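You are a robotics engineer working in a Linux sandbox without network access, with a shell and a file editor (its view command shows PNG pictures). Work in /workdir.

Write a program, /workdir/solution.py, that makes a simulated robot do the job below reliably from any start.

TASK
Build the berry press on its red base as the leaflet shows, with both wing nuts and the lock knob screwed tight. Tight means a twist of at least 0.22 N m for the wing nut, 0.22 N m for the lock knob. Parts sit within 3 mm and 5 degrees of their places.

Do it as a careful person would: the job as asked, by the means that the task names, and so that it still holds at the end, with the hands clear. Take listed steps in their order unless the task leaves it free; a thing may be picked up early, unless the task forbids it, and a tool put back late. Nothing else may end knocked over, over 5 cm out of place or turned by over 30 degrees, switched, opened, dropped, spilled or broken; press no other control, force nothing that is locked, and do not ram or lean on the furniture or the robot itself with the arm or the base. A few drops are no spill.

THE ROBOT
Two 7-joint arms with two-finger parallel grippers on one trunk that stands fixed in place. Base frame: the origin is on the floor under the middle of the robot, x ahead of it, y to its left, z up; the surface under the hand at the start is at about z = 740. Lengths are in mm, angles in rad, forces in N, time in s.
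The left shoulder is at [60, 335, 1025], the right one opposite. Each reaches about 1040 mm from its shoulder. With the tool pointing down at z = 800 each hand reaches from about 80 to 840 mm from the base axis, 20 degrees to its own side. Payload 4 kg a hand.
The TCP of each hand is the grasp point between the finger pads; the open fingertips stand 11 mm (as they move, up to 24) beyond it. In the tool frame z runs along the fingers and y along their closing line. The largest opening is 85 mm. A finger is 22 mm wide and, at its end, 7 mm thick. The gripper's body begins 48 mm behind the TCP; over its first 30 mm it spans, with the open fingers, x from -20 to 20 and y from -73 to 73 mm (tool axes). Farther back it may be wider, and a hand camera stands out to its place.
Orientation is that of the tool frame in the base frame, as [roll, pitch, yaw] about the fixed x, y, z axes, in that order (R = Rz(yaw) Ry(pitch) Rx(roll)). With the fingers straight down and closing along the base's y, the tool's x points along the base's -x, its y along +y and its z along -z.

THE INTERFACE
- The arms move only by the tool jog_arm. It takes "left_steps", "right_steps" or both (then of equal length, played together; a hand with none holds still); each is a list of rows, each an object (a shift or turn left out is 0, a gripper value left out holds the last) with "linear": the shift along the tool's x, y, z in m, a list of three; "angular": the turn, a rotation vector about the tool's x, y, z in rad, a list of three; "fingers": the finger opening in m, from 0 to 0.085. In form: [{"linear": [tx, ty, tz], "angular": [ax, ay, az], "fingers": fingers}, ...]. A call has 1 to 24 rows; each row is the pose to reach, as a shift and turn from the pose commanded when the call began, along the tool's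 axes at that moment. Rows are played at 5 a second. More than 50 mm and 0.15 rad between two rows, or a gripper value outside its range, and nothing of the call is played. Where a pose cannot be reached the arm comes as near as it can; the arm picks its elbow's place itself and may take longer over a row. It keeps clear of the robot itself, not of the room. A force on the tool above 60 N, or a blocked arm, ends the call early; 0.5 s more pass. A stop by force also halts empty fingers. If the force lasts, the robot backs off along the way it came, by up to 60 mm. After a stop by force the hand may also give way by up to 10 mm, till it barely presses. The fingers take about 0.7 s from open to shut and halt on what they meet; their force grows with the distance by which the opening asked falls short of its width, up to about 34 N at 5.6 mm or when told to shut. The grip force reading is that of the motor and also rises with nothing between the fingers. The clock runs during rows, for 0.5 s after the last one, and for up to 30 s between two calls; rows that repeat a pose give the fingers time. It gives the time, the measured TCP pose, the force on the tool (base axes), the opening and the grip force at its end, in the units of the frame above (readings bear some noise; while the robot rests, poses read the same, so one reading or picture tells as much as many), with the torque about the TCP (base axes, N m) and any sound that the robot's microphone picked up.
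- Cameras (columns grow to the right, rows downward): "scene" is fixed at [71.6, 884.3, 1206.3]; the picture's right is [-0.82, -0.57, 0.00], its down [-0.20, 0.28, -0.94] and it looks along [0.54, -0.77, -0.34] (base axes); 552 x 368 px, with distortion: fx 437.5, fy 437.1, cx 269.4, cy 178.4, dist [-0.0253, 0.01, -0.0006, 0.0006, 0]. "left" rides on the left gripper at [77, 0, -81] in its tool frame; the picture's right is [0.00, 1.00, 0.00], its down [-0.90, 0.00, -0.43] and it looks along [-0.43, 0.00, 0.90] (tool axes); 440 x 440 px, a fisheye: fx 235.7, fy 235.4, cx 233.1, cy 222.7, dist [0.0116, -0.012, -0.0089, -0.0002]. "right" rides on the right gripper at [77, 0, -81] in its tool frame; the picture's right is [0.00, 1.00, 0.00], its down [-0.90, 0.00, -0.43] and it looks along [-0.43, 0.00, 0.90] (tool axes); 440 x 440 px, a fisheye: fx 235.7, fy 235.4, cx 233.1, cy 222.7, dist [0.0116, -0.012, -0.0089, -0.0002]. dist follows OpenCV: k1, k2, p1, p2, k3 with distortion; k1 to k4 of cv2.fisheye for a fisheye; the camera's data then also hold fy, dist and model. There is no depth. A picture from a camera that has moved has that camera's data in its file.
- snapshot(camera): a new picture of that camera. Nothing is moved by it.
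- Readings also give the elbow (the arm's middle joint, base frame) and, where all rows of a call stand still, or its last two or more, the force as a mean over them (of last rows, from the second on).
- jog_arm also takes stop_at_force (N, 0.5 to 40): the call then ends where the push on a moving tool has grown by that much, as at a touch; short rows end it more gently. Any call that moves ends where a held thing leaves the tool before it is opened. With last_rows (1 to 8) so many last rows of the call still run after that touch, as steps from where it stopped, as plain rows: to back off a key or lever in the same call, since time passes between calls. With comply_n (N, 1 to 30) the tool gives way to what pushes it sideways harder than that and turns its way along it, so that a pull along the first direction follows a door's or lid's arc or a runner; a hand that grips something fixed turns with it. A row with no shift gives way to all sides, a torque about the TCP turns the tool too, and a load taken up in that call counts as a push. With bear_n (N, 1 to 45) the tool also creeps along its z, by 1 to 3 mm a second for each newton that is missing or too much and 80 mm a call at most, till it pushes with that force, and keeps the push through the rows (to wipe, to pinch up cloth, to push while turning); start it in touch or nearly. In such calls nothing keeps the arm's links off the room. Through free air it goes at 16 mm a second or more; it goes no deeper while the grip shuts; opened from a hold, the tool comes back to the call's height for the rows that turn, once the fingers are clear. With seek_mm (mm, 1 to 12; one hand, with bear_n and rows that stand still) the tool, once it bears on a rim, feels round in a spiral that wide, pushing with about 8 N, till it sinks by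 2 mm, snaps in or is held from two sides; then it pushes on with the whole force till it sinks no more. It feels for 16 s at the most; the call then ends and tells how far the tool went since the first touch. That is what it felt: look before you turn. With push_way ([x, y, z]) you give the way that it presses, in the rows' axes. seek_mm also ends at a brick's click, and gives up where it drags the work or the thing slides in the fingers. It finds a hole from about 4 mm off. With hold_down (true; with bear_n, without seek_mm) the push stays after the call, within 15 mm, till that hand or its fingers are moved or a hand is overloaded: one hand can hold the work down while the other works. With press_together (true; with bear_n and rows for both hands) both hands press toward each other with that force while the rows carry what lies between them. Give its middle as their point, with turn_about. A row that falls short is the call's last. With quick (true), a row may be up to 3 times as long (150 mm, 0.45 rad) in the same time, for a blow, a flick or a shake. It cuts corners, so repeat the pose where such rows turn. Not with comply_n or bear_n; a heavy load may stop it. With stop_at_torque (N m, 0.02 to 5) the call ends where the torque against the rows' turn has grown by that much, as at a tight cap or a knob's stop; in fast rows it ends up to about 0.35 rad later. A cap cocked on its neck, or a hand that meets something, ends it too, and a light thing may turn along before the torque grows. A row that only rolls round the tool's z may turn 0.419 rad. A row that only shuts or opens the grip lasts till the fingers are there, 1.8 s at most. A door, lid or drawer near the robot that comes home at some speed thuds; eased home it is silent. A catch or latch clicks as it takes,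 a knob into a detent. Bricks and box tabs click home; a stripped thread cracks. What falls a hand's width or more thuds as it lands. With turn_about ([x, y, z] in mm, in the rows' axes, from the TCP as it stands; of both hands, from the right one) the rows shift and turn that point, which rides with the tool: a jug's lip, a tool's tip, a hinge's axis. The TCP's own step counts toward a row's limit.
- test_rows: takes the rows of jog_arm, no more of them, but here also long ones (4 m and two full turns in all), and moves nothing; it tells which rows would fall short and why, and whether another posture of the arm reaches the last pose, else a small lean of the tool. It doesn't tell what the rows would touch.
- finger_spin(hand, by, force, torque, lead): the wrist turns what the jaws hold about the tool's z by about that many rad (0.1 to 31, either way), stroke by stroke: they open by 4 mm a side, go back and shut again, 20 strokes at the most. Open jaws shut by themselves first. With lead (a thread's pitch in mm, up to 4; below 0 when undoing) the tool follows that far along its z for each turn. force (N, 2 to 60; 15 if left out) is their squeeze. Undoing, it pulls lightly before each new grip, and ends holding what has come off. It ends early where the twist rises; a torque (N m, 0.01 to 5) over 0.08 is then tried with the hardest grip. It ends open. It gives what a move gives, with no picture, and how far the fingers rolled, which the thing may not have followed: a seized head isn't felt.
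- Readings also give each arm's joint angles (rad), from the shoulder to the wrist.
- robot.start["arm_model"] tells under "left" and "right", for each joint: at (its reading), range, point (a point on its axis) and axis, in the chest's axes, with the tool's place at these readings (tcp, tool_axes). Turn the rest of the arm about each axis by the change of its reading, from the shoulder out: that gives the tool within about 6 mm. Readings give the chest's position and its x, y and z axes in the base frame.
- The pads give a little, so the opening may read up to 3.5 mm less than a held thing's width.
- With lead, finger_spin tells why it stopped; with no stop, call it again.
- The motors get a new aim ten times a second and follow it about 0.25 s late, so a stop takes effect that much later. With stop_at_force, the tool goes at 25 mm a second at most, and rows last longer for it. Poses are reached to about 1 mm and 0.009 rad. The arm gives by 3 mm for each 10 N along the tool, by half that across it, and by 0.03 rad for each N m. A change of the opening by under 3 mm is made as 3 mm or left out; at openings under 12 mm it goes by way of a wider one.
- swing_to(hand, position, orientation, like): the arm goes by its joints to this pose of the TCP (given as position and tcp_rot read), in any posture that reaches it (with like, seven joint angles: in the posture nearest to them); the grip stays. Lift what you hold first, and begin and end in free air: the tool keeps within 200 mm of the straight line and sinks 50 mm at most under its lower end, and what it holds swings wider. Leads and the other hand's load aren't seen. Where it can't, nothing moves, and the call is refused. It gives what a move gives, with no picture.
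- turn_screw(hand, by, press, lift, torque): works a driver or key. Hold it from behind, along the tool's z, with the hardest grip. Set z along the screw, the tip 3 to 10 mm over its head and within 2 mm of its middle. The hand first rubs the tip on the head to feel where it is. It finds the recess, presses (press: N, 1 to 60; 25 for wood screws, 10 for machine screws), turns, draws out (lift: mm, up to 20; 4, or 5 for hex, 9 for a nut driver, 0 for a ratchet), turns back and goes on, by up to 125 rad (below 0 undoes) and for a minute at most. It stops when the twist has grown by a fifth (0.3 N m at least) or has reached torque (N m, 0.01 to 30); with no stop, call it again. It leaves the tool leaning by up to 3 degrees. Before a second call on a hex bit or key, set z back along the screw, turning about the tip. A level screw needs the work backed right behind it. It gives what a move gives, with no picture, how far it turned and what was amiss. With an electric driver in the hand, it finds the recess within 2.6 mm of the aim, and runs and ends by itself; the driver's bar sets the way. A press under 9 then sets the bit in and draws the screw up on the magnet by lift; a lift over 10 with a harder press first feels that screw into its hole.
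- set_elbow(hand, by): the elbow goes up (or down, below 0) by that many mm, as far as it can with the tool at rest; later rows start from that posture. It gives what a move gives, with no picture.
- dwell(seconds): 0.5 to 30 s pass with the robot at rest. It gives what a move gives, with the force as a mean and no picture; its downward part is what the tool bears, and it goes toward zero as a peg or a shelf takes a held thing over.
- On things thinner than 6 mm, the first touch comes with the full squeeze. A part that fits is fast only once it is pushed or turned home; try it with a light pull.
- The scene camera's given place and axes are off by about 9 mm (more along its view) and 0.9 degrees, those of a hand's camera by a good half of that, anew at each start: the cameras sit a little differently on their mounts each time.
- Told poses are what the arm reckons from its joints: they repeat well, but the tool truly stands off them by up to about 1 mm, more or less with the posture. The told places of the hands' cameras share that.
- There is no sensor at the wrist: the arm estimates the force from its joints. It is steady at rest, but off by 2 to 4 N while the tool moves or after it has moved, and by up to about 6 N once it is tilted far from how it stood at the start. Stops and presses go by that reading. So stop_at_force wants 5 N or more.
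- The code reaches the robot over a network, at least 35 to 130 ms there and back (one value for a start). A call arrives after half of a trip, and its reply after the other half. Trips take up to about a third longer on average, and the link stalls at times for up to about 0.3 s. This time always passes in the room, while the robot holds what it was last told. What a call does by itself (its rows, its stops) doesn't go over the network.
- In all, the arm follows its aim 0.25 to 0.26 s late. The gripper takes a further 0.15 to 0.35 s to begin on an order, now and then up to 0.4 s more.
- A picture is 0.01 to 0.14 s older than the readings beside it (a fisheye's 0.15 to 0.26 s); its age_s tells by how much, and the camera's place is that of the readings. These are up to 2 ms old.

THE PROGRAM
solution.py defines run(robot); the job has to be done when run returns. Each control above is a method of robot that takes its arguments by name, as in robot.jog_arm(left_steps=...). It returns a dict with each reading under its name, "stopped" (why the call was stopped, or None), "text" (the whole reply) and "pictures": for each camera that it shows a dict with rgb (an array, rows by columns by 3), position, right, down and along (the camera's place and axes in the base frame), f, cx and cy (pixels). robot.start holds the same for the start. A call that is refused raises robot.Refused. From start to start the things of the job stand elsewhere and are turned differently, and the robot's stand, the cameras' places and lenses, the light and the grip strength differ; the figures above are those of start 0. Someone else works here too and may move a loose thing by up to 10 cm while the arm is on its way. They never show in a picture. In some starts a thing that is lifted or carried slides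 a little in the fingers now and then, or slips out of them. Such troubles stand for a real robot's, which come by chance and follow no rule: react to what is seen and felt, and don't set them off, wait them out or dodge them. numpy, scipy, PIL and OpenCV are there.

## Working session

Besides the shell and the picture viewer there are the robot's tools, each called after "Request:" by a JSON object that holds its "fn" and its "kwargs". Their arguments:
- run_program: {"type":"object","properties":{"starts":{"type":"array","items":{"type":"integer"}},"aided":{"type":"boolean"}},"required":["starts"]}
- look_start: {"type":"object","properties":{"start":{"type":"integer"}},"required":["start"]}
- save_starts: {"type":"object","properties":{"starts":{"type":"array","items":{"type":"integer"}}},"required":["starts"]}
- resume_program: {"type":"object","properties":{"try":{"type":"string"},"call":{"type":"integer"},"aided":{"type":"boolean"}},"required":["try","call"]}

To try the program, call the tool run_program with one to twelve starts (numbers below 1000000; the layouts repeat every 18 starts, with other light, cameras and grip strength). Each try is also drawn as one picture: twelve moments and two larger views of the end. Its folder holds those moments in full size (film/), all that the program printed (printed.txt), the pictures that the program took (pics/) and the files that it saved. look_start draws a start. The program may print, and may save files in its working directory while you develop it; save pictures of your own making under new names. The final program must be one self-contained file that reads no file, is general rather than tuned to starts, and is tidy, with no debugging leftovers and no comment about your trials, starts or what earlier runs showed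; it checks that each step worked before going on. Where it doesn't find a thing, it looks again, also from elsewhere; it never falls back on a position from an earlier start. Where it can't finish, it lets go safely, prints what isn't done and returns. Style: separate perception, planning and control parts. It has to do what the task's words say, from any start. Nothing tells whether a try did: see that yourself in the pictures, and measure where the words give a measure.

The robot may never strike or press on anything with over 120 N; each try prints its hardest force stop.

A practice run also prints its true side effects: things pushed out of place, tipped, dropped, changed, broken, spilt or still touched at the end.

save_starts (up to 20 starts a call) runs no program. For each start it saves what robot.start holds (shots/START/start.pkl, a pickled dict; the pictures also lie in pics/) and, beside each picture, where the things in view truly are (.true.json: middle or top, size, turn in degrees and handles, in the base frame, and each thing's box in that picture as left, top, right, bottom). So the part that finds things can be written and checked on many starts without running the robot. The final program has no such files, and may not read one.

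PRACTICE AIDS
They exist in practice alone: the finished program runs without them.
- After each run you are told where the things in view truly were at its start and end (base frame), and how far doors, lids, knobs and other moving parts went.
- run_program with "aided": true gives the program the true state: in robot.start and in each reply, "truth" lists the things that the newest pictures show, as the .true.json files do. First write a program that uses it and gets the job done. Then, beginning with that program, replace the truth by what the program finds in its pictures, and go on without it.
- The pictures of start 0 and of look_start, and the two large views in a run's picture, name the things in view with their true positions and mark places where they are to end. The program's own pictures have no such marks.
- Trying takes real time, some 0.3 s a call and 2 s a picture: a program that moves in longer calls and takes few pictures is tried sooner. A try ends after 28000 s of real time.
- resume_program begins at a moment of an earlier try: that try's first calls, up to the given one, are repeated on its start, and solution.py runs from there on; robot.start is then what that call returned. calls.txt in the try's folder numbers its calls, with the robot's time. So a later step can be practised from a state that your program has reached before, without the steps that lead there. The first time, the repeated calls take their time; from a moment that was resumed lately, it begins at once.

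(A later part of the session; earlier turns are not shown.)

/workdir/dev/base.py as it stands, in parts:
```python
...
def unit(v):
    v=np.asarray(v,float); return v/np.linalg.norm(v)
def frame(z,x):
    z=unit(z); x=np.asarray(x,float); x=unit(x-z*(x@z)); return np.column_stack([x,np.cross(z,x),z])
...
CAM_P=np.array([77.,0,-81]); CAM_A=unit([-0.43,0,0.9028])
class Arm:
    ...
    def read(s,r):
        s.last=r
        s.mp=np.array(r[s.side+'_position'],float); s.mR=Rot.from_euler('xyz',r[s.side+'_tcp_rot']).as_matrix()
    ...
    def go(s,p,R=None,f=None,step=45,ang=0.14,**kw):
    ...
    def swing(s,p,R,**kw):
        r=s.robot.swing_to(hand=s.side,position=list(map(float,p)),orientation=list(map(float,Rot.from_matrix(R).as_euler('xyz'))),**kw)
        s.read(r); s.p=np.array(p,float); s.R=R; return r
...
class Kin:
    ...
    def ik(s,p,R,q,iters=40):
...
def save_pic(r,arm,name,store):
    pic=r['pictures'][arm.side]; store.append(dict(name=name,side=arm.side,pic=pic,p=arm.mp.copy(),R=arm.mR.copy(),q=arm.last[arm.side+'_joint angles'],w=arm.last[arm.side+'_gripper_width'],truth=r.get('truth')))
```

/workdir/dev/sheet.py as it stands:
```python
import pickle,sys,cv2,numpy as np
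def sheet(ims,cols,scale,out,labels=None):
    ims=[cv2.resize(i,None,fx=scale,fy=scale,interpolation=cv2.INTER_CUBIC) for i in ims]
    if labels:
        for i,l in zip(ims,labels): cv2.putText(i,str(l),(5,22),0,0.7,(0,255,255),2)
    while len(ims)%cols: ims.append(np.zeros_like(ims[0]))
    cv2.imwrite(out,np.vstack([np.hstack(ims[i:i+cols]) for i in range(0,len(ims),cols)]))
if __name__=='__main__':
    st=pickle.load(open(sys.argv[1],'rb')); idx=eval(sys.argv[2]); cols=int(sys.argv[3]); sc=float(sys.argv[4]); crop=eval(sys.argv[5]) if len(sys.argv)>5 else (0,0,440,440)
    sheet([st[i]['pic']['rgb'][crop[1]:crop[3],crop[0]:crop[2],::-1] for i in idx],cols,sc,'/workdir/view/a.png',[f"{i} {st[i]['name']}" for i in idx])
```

View /workdir/view/a.png

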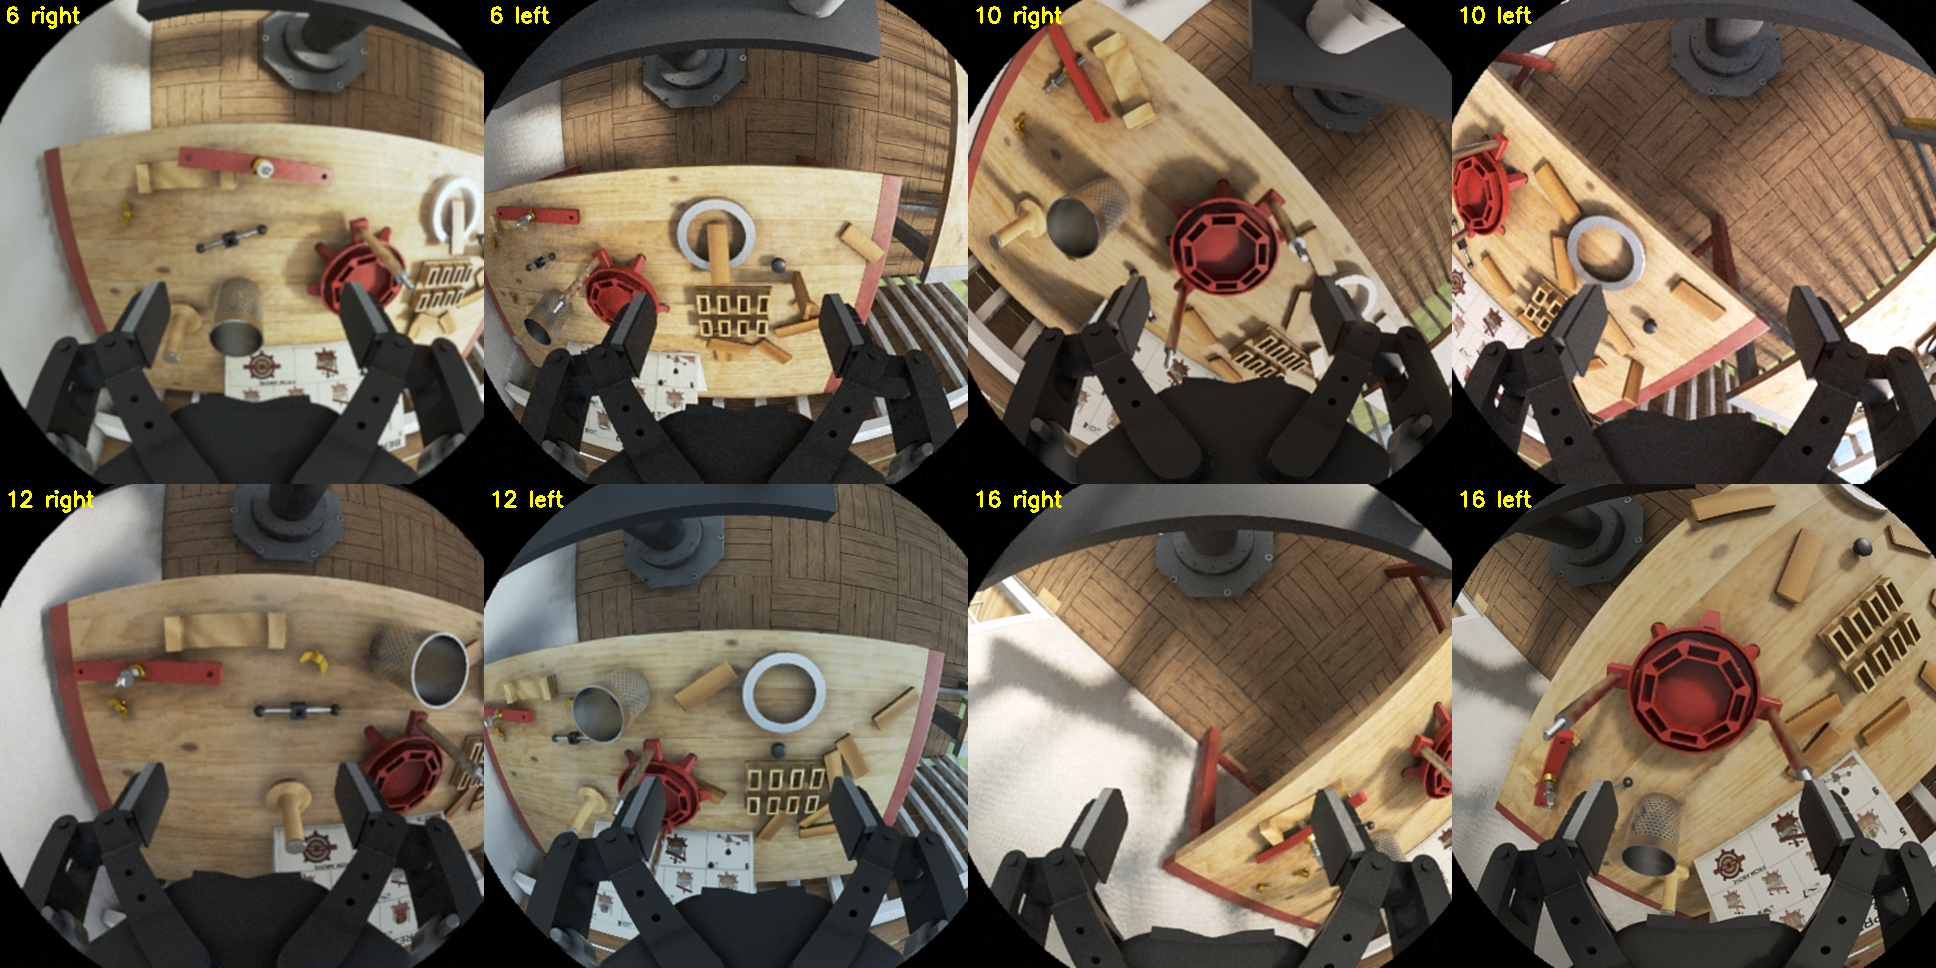

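```bash
cd /workdir; cat > dev/cam.py <<'E'
import numpy as np, cv2
class View:
    def __init__(s,pic,C=None,o=None):
        s.rgb=pic['rgb']; s.f=np.array([pic['f'],pic['fy']]); s.c=np.array([pic['cx'],pic['cy']]); s.k=np.array(pic['dist']); s.fish=pic['model']=='fisheye'
        if C is None:
            u,_,vt=np.linalg.svd(np.column_stack([pic['right'],pic['down'],pic['along']])); C=u@vt; o=np.array(pic['position'],float)
        s.C=C; s.o=o
    def proj(s,P):
        X=(np.asarray(P)-s.o)@s.C
        r=np.hypot(X[...,0],X[...,1])+1e-9
        if s.fish:
            t=np.arctan2(r,X[...,2]); t2=np.minimum(t,1.2)**2; k=s.k
            d=t*(1+t2*(k[0]+t2*(k[1]+t2*(k[2]+t2*k[3]))))
            return X[...,:2]*(d/r)[...,None]*s.f+s.c
        z=np.maximum(X[...,2],1e-3); x=X[...,0]/z; y=X[...,1]/z; r2=np.minimum(x*x+y*y,2); k=s.k
        g=1+r2*(k[0]+r2*(k[1]+r2*k[4]))
        return np.stack([x*g+2*k[2]*x*y+k[3]*(r2+2*x*x),y*g+k[2]*(r2+2*y*y)+2*k[3]*x*y],-1)*s.f+s.c
    def rays(s,uv):
        m=(np.asarray(uv,float)-s.c)/s.f; d=np.linalg.norm(m,axis=-1)+1e-9; t=d.copy(); k=s.k
        for _ in range(6):
            t2=t*t; t=d/(1+t2*(k[0]+t2*(k[1]+t2*(k[2]+t2*k[3]))))
        return np.concatenate([m*(np.sin(t)/d)[...,None],np.cos(t)[...,None]],-1)@s.C.T
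    def warp(s,P,img=None):
        uv=s.proj(P).astype(np.float32)
        return cv2.remap(s.rgb if img is None else img,uv[...,0],uv[...,1],cv2.INTER_LINEAR)
def grid(x0,x1,y0,y1,res,z=740):
    xs=np.arange(x1,x0,-res); ys=np.arange(y1,y0,-res)
    X,Y=np.meshgrid(xs,ys,indexing='ij'); return np.stack([X,Y,np.full_like(X,z)],-1).astype(float)
E
python3 - <<'E'
import pickle,numpy as np,sys,cv2
sys.path.insert(0,'dev')
from sheet import sheet
from cam import *
ims=[];lab=[]
G=grid(-100,1300,-1200,1200,4.)
for i in (0,6,10,16):
    d=pickle.load(open(f'shots/{i}/start.pkl','rb'))
    for c in('left','right','scene'):
        im=View(d['pictures'][c]).warp(G)[...,::-1].copy()
        for x in range(0,1300,200): cv2.line(im,(0,(1300-x)//4),(8,(1300-x)//4),(0,255,0))
        for y in range(-1000,1200,200): cv2.line(im,((1200-y)//4,0),((1200-y)//4,8),(0,255,0))
        ims.append(im); lab.append(f'{i} {c}')
sheet(ims,3,1.1,'view/a.png',lab)
E
```

```text
(no output)
```

View /workdir/view/a.png

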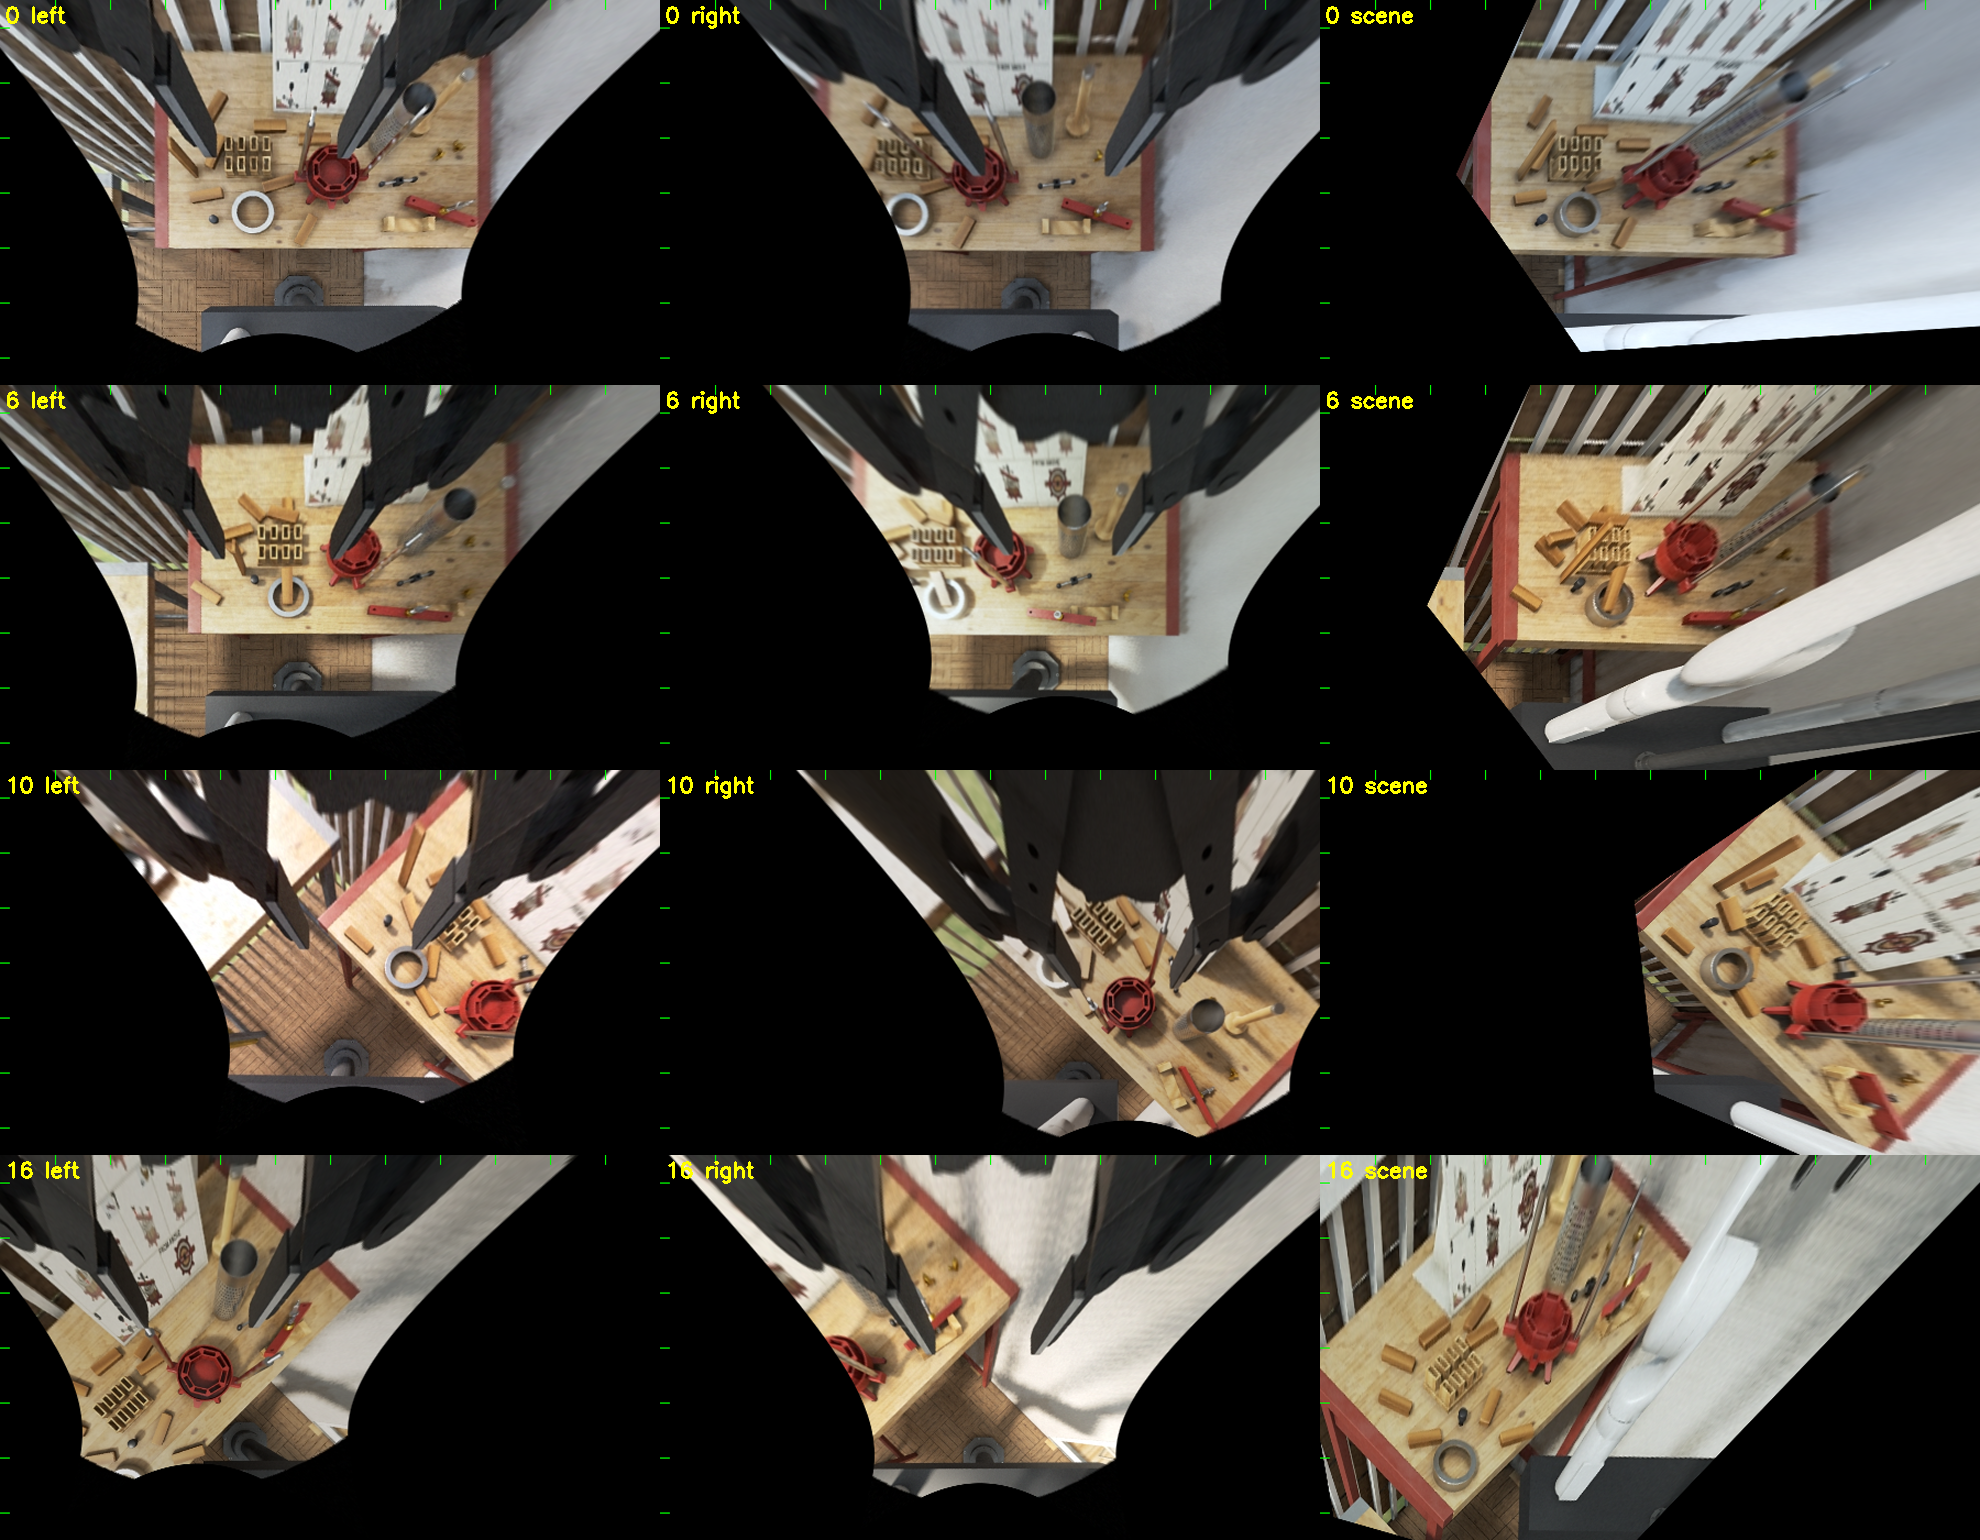

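```bash
cd /workdir; cat > dev/tablefind.py <<'E'
def find_table(views):
    res=8.; G=grid(-500,1500,-1500,1500,res)
    wood=np.zeros(G.shape[:2],np.float32); red=wood.copy(); seen=wood.copy()
    for v in views:
        hsv=cv2.cvtColor(cv2.GaussianBlur(v.rgb,(0,0),.8),cv2.COLOR_RGB2HSV).astype(np.float32); h,s,b=hsv[...,0]*2,hsv[...,1]/255,hsv[...,2]
        warm=(h>22)&(h<55)&(s>.17)&(b>40)
        w=warm&(b>0.72*np.percentile(b[warm],92))
        r=((h<14)|(h>335))&(s>.25)&(b>45)
        ok=b>45
        if v.fish:
            ok[290:]=False
        m=v.warp(G,np.dstack([w&ok,r&ok,ok]).astype(np.float32))*(((G-v.o)@v.C[:,2])>0)[...,None]
        wood+=m[...,0]; red+=m[...,1]; seen+=m[...,2]
    wood=(2*wood-seen+red)/np.maximum(seen,1); red=red/np.maximum(seen,1)
    best=(-1e9,)
    k=grid(-800,800,-800,800,res)[...,:2]-res/2
    def tryyaw(yaw):
        v=k@[np.cos(yaw),np.sin(yaw)]; u=k@[-np.sin(yaw),np.cos(yaw)]
        inside=(abs(v)<350)&(abs(u)<600); strip=inside&(abs(u)>555); rim=(abs(v)<410)&(abs(u)<660)&~inside; core=(abs(v)<290)&(abs(u)<495)
        sc=cv2.filter2D(wood,-1,((inside&~strip)*1.-core*.7-rim*1.).astype(np.float32),borderType=0)+cv2.filter2D(red,-1,(strip*4.).astype(np.float32),borderType=0)
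        i=np.unravel_index(sc.argmax(),sc.shape); return sc[i],G[i][0],G[i][1],yaw
    best=max(tryyaw(y) for y in np.radians(np.arange(-88,90,4)))
    best=max(tryyaw(best[3]+y) for y in np.radians(np.arange(-3,3.1,.5)))
    return best
E
python3 - <<'E'
import pickle,numpy as np,sys,cv2,time
sys.path.insert(0,'dev')
from sheet import sheet
from cam import *
exec(open('dev/tablefind.py').read())
ims=[];lab=[]
for i in range(18):
    d=pickle.load(open(f'shots/{i}/start.pkl','rb')); t=time.time()
    V=[View(p) for p in d['pictures'].values()]
    sc,x,y,yaw=find_table(V); print(i,round(sc),x,y,np.degrees(yaw).round(1),round(time.time()-t,2))
    G=grid(-450,450,-700,700,4.); Rz=np.array([[np.cos(yaw),-np.sin(yaw),0],[np.sin(yaw),np.cos(yaw),0],[0,0,1]])
    W=G@Rz.T+[x,y,0]
    a=V[2].warp(W); b=V[1].warp(W); im=np.hstack([a[:,:175],b[:,175:]])[...,::-1].copy()
    cv2.rectangle(im,(25,25),(325,200),(0,255,0),1); ims.append(im); lab.append(i)
sheet(ims,4,1.3,'view/a.png',lab)
E
```

```text
0 4423 732.0 28.0 -0.5 0.63
1 5389 740.0 12.0 -1.0 0.61
2 4915 732.0 20.0 -0.5 0.6
3 2942 732.0 -36.0 -0.5 0.61
4 5341 732.0 -76.0 -0.5 0.6
5 4714 716.0 12.0 1.5 0.6
6 3928 716.0 -84.0 1.5 0.65
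7 3326 740.0 68.0 0.5 0.64
8 6710 788.0 60.0 -0.5 0.61
9 5774 724.0 28.0 -0.5 0.67
10 5765 564.0 -620.0 -45.0 0.66
11 4503 724.0 -76.0 1.5 0.66
12 5283 740.0 124.0 -0.5 0.65
13 5274 740.0 -12.0 1.0 0.6
14 6469 740.0 -68.0 0.5 0.6
15 4649 756.0 -4.0 -3.0 0.59
16 5033 612.0 564.0 44.0 0.6
17 4632 732.0 -36.0 0.5 0.6
```

View /workdir/view/a.png

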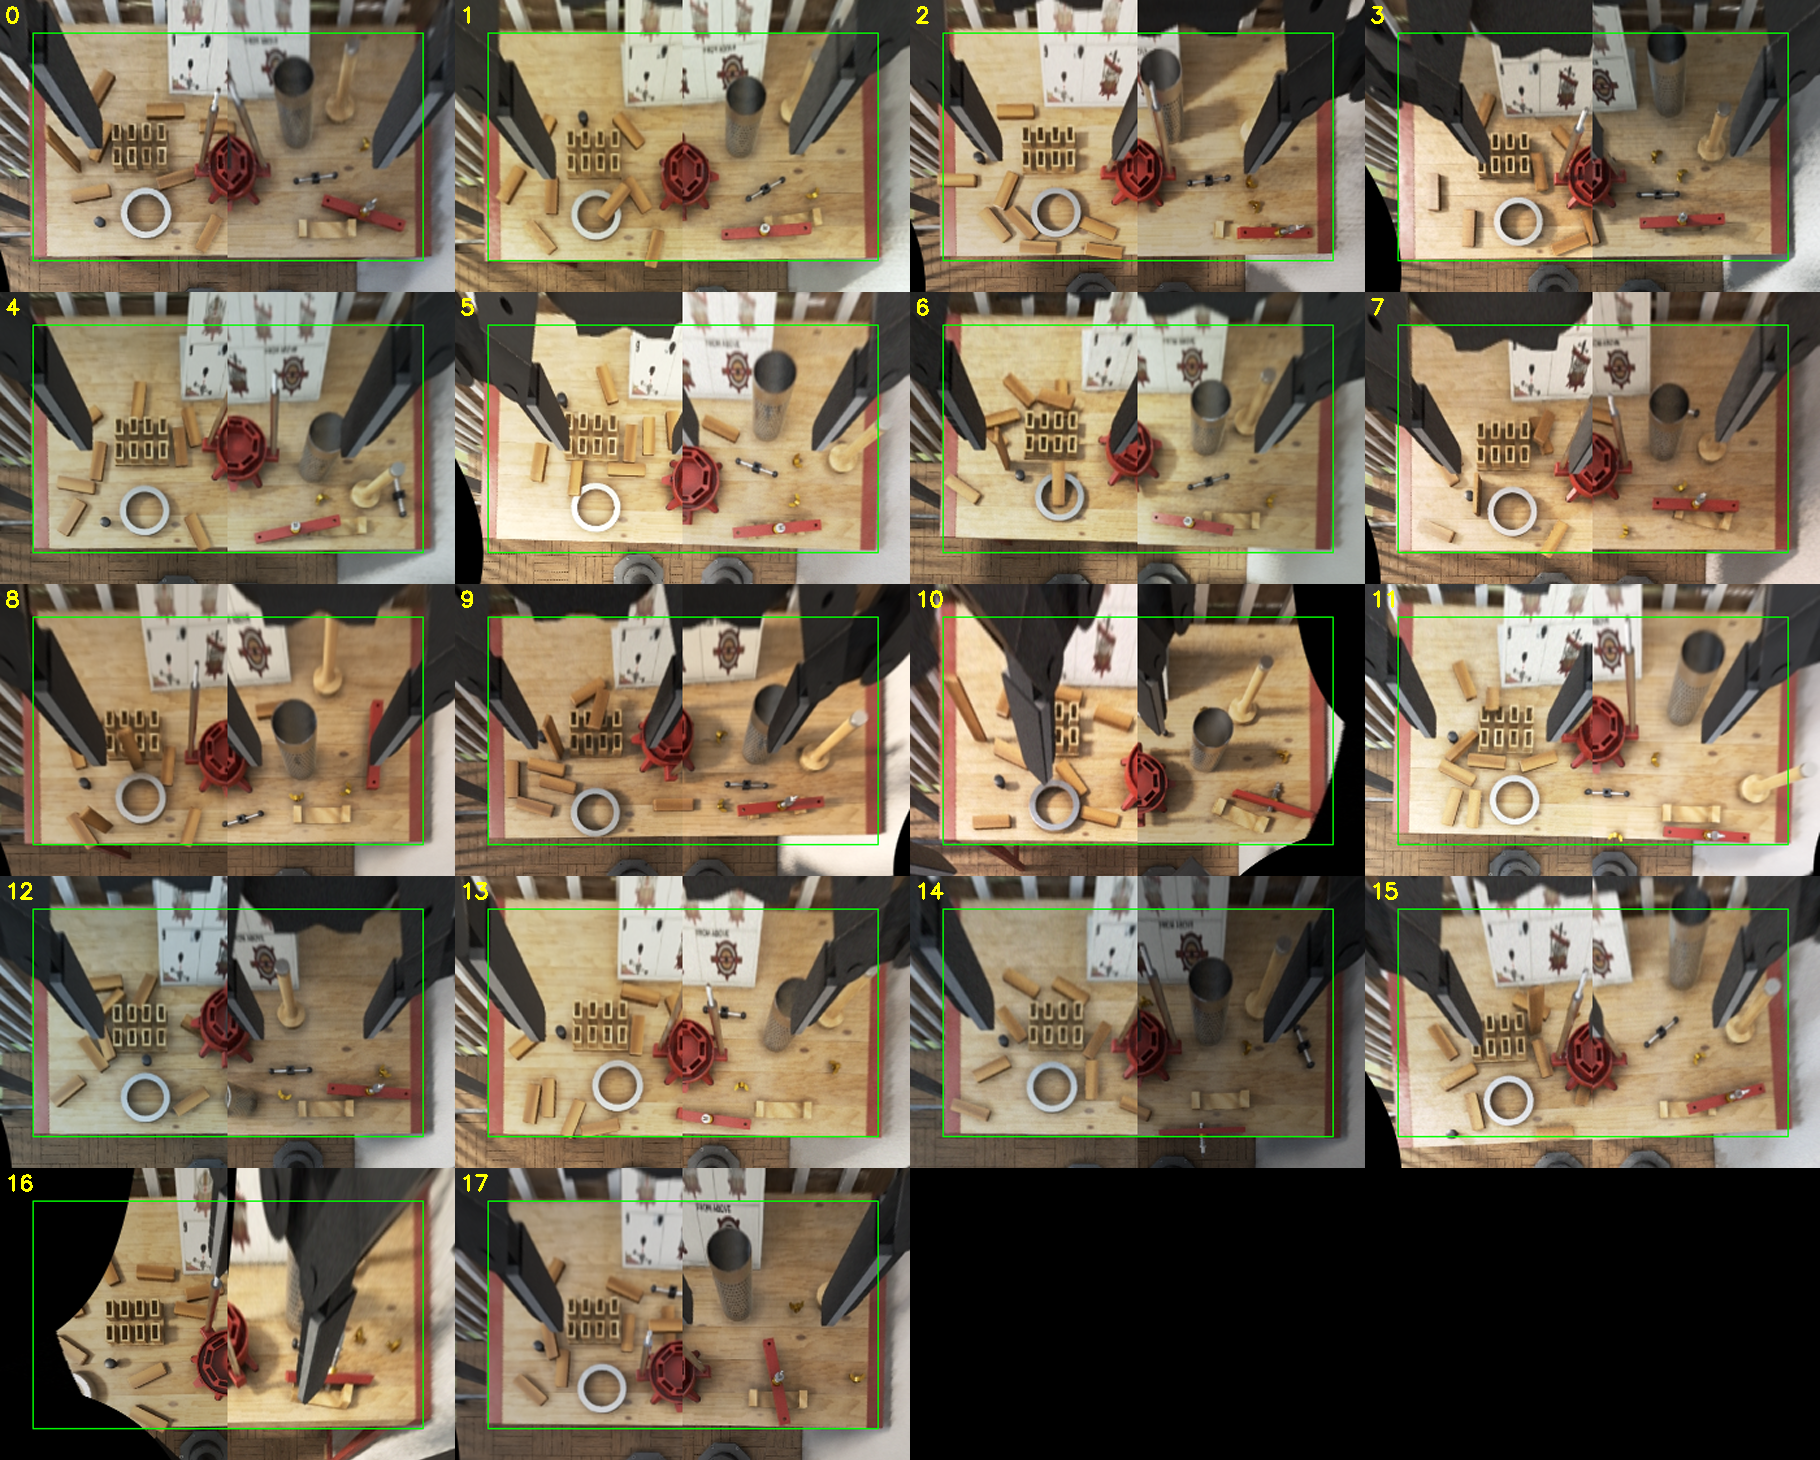

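```bash
cd /workdir; cat dev/base.py dev/cam.py dev/tablefind.py > solution.py; cat >> solution.py <<'E'
def run(robot):
    t0=time.time()
    A={s:Arm(robot,s) for s in('left','right')}; K={s:Kin(robot.start,s) for s in A}
    _,x,y,yaw=find_table([View(p) for p in robot.start['pictures'].values()])
    V=np.array([np.cos(yaw),np.sin(yaw),0]); U=np.array([-np.sin(yaw),np.cos(yaw),0]); O=np.array([x,y,740])
    store=[]
    for s in A: save_pic(robot.start,A[s],'start',store)
    def pose(side,cam,roll=0):
        S=K[side].pt[1]; d=unit((cam-S)*[1,1,0])
        for tilt in np.radians([20,28,36,44,52]):
            z=d*np.sin(tilt)+[0,0,-np.cos(tilt)]; R=frame(z,d)@Rot.from_euler('z',roll).as_matrix(); p=cam-R@CAM_P
            if np.linalg.norm(p-R[:,2]*310-S)<705: return p,R
    def visit(side,pr,name):
        a=A[side]; p,R=pr
        az=np.arctan2(*(p-K[side].pt[1])[1::-1])*(-1 if side=='left' else 1)
        seed=np.array([az-.3,.5,-.3,1.3,.2,1.0,0])
        q,e=K[side].ik(p[None],R[None],seed); q=q[0]
        if e[0]>.02: print('no ik',name); return
        if np.abs(q-a.last[side+'_joint angles']).max()>1.5:
            try: a.swing(p,R,like=list(map(float,q)))
            except robot.Refused as ex: print(name,'refused',ex); return
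        else: a.go(p,R)
        a.read(robot.dwell(seconds=0.6))
        save_pic(robot.snapshot(camera=side),a,name,store); print(side,name,a.mp,np.round(q,2),a.last[side+'_joint angles'],a.last['time_s'],round(time.time()-t0,1))
    def park(side):
        a=A[side]; sg=1 if side=='left' else -1
        p=np.array([330,sg*340,1080.]); a.go(p,frame([0,0,-1],a.R[:,0]))
    park('right')
    for side in A:
        sg=1 if side=='left' else -1
        us=[450,225,0,-225,-430][::sg]
        for j,(v,order) in enumerate(((-190,us),(60,us[::-1]))):
            for u in order:
                cam=O+V*v+U*u+[0,0,365]
                if sg*cam[1]<-100 and np.linalg.norm(cam-K[side].pt[1])>np.linalg.norm(cam-K['left' if sg<0 else 'right'].pt[1]): continue
                pr=pose(side,cam)
                if pr is not None: visit(side,pr,f's{v}_{u}')
        us=[u for u in us if np.linalg.norm((O+V*-150+U*u-K[side].pt[1])[:2])<620]
        if us:
            for roll in (1.4,-1.4):
                pr=pose(side,O+V*-150+U*us[len(us)//2]+[0,0,365],roll)
                if pr is not None: visit(side,pr,f'roll{roll}')
        park(side)
    pickle.dump(store,open('store.pkl','wb')); pickle.dump((x,y,yaw),open('table.pkl','wb'))
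E
```

```text
(no output)
```

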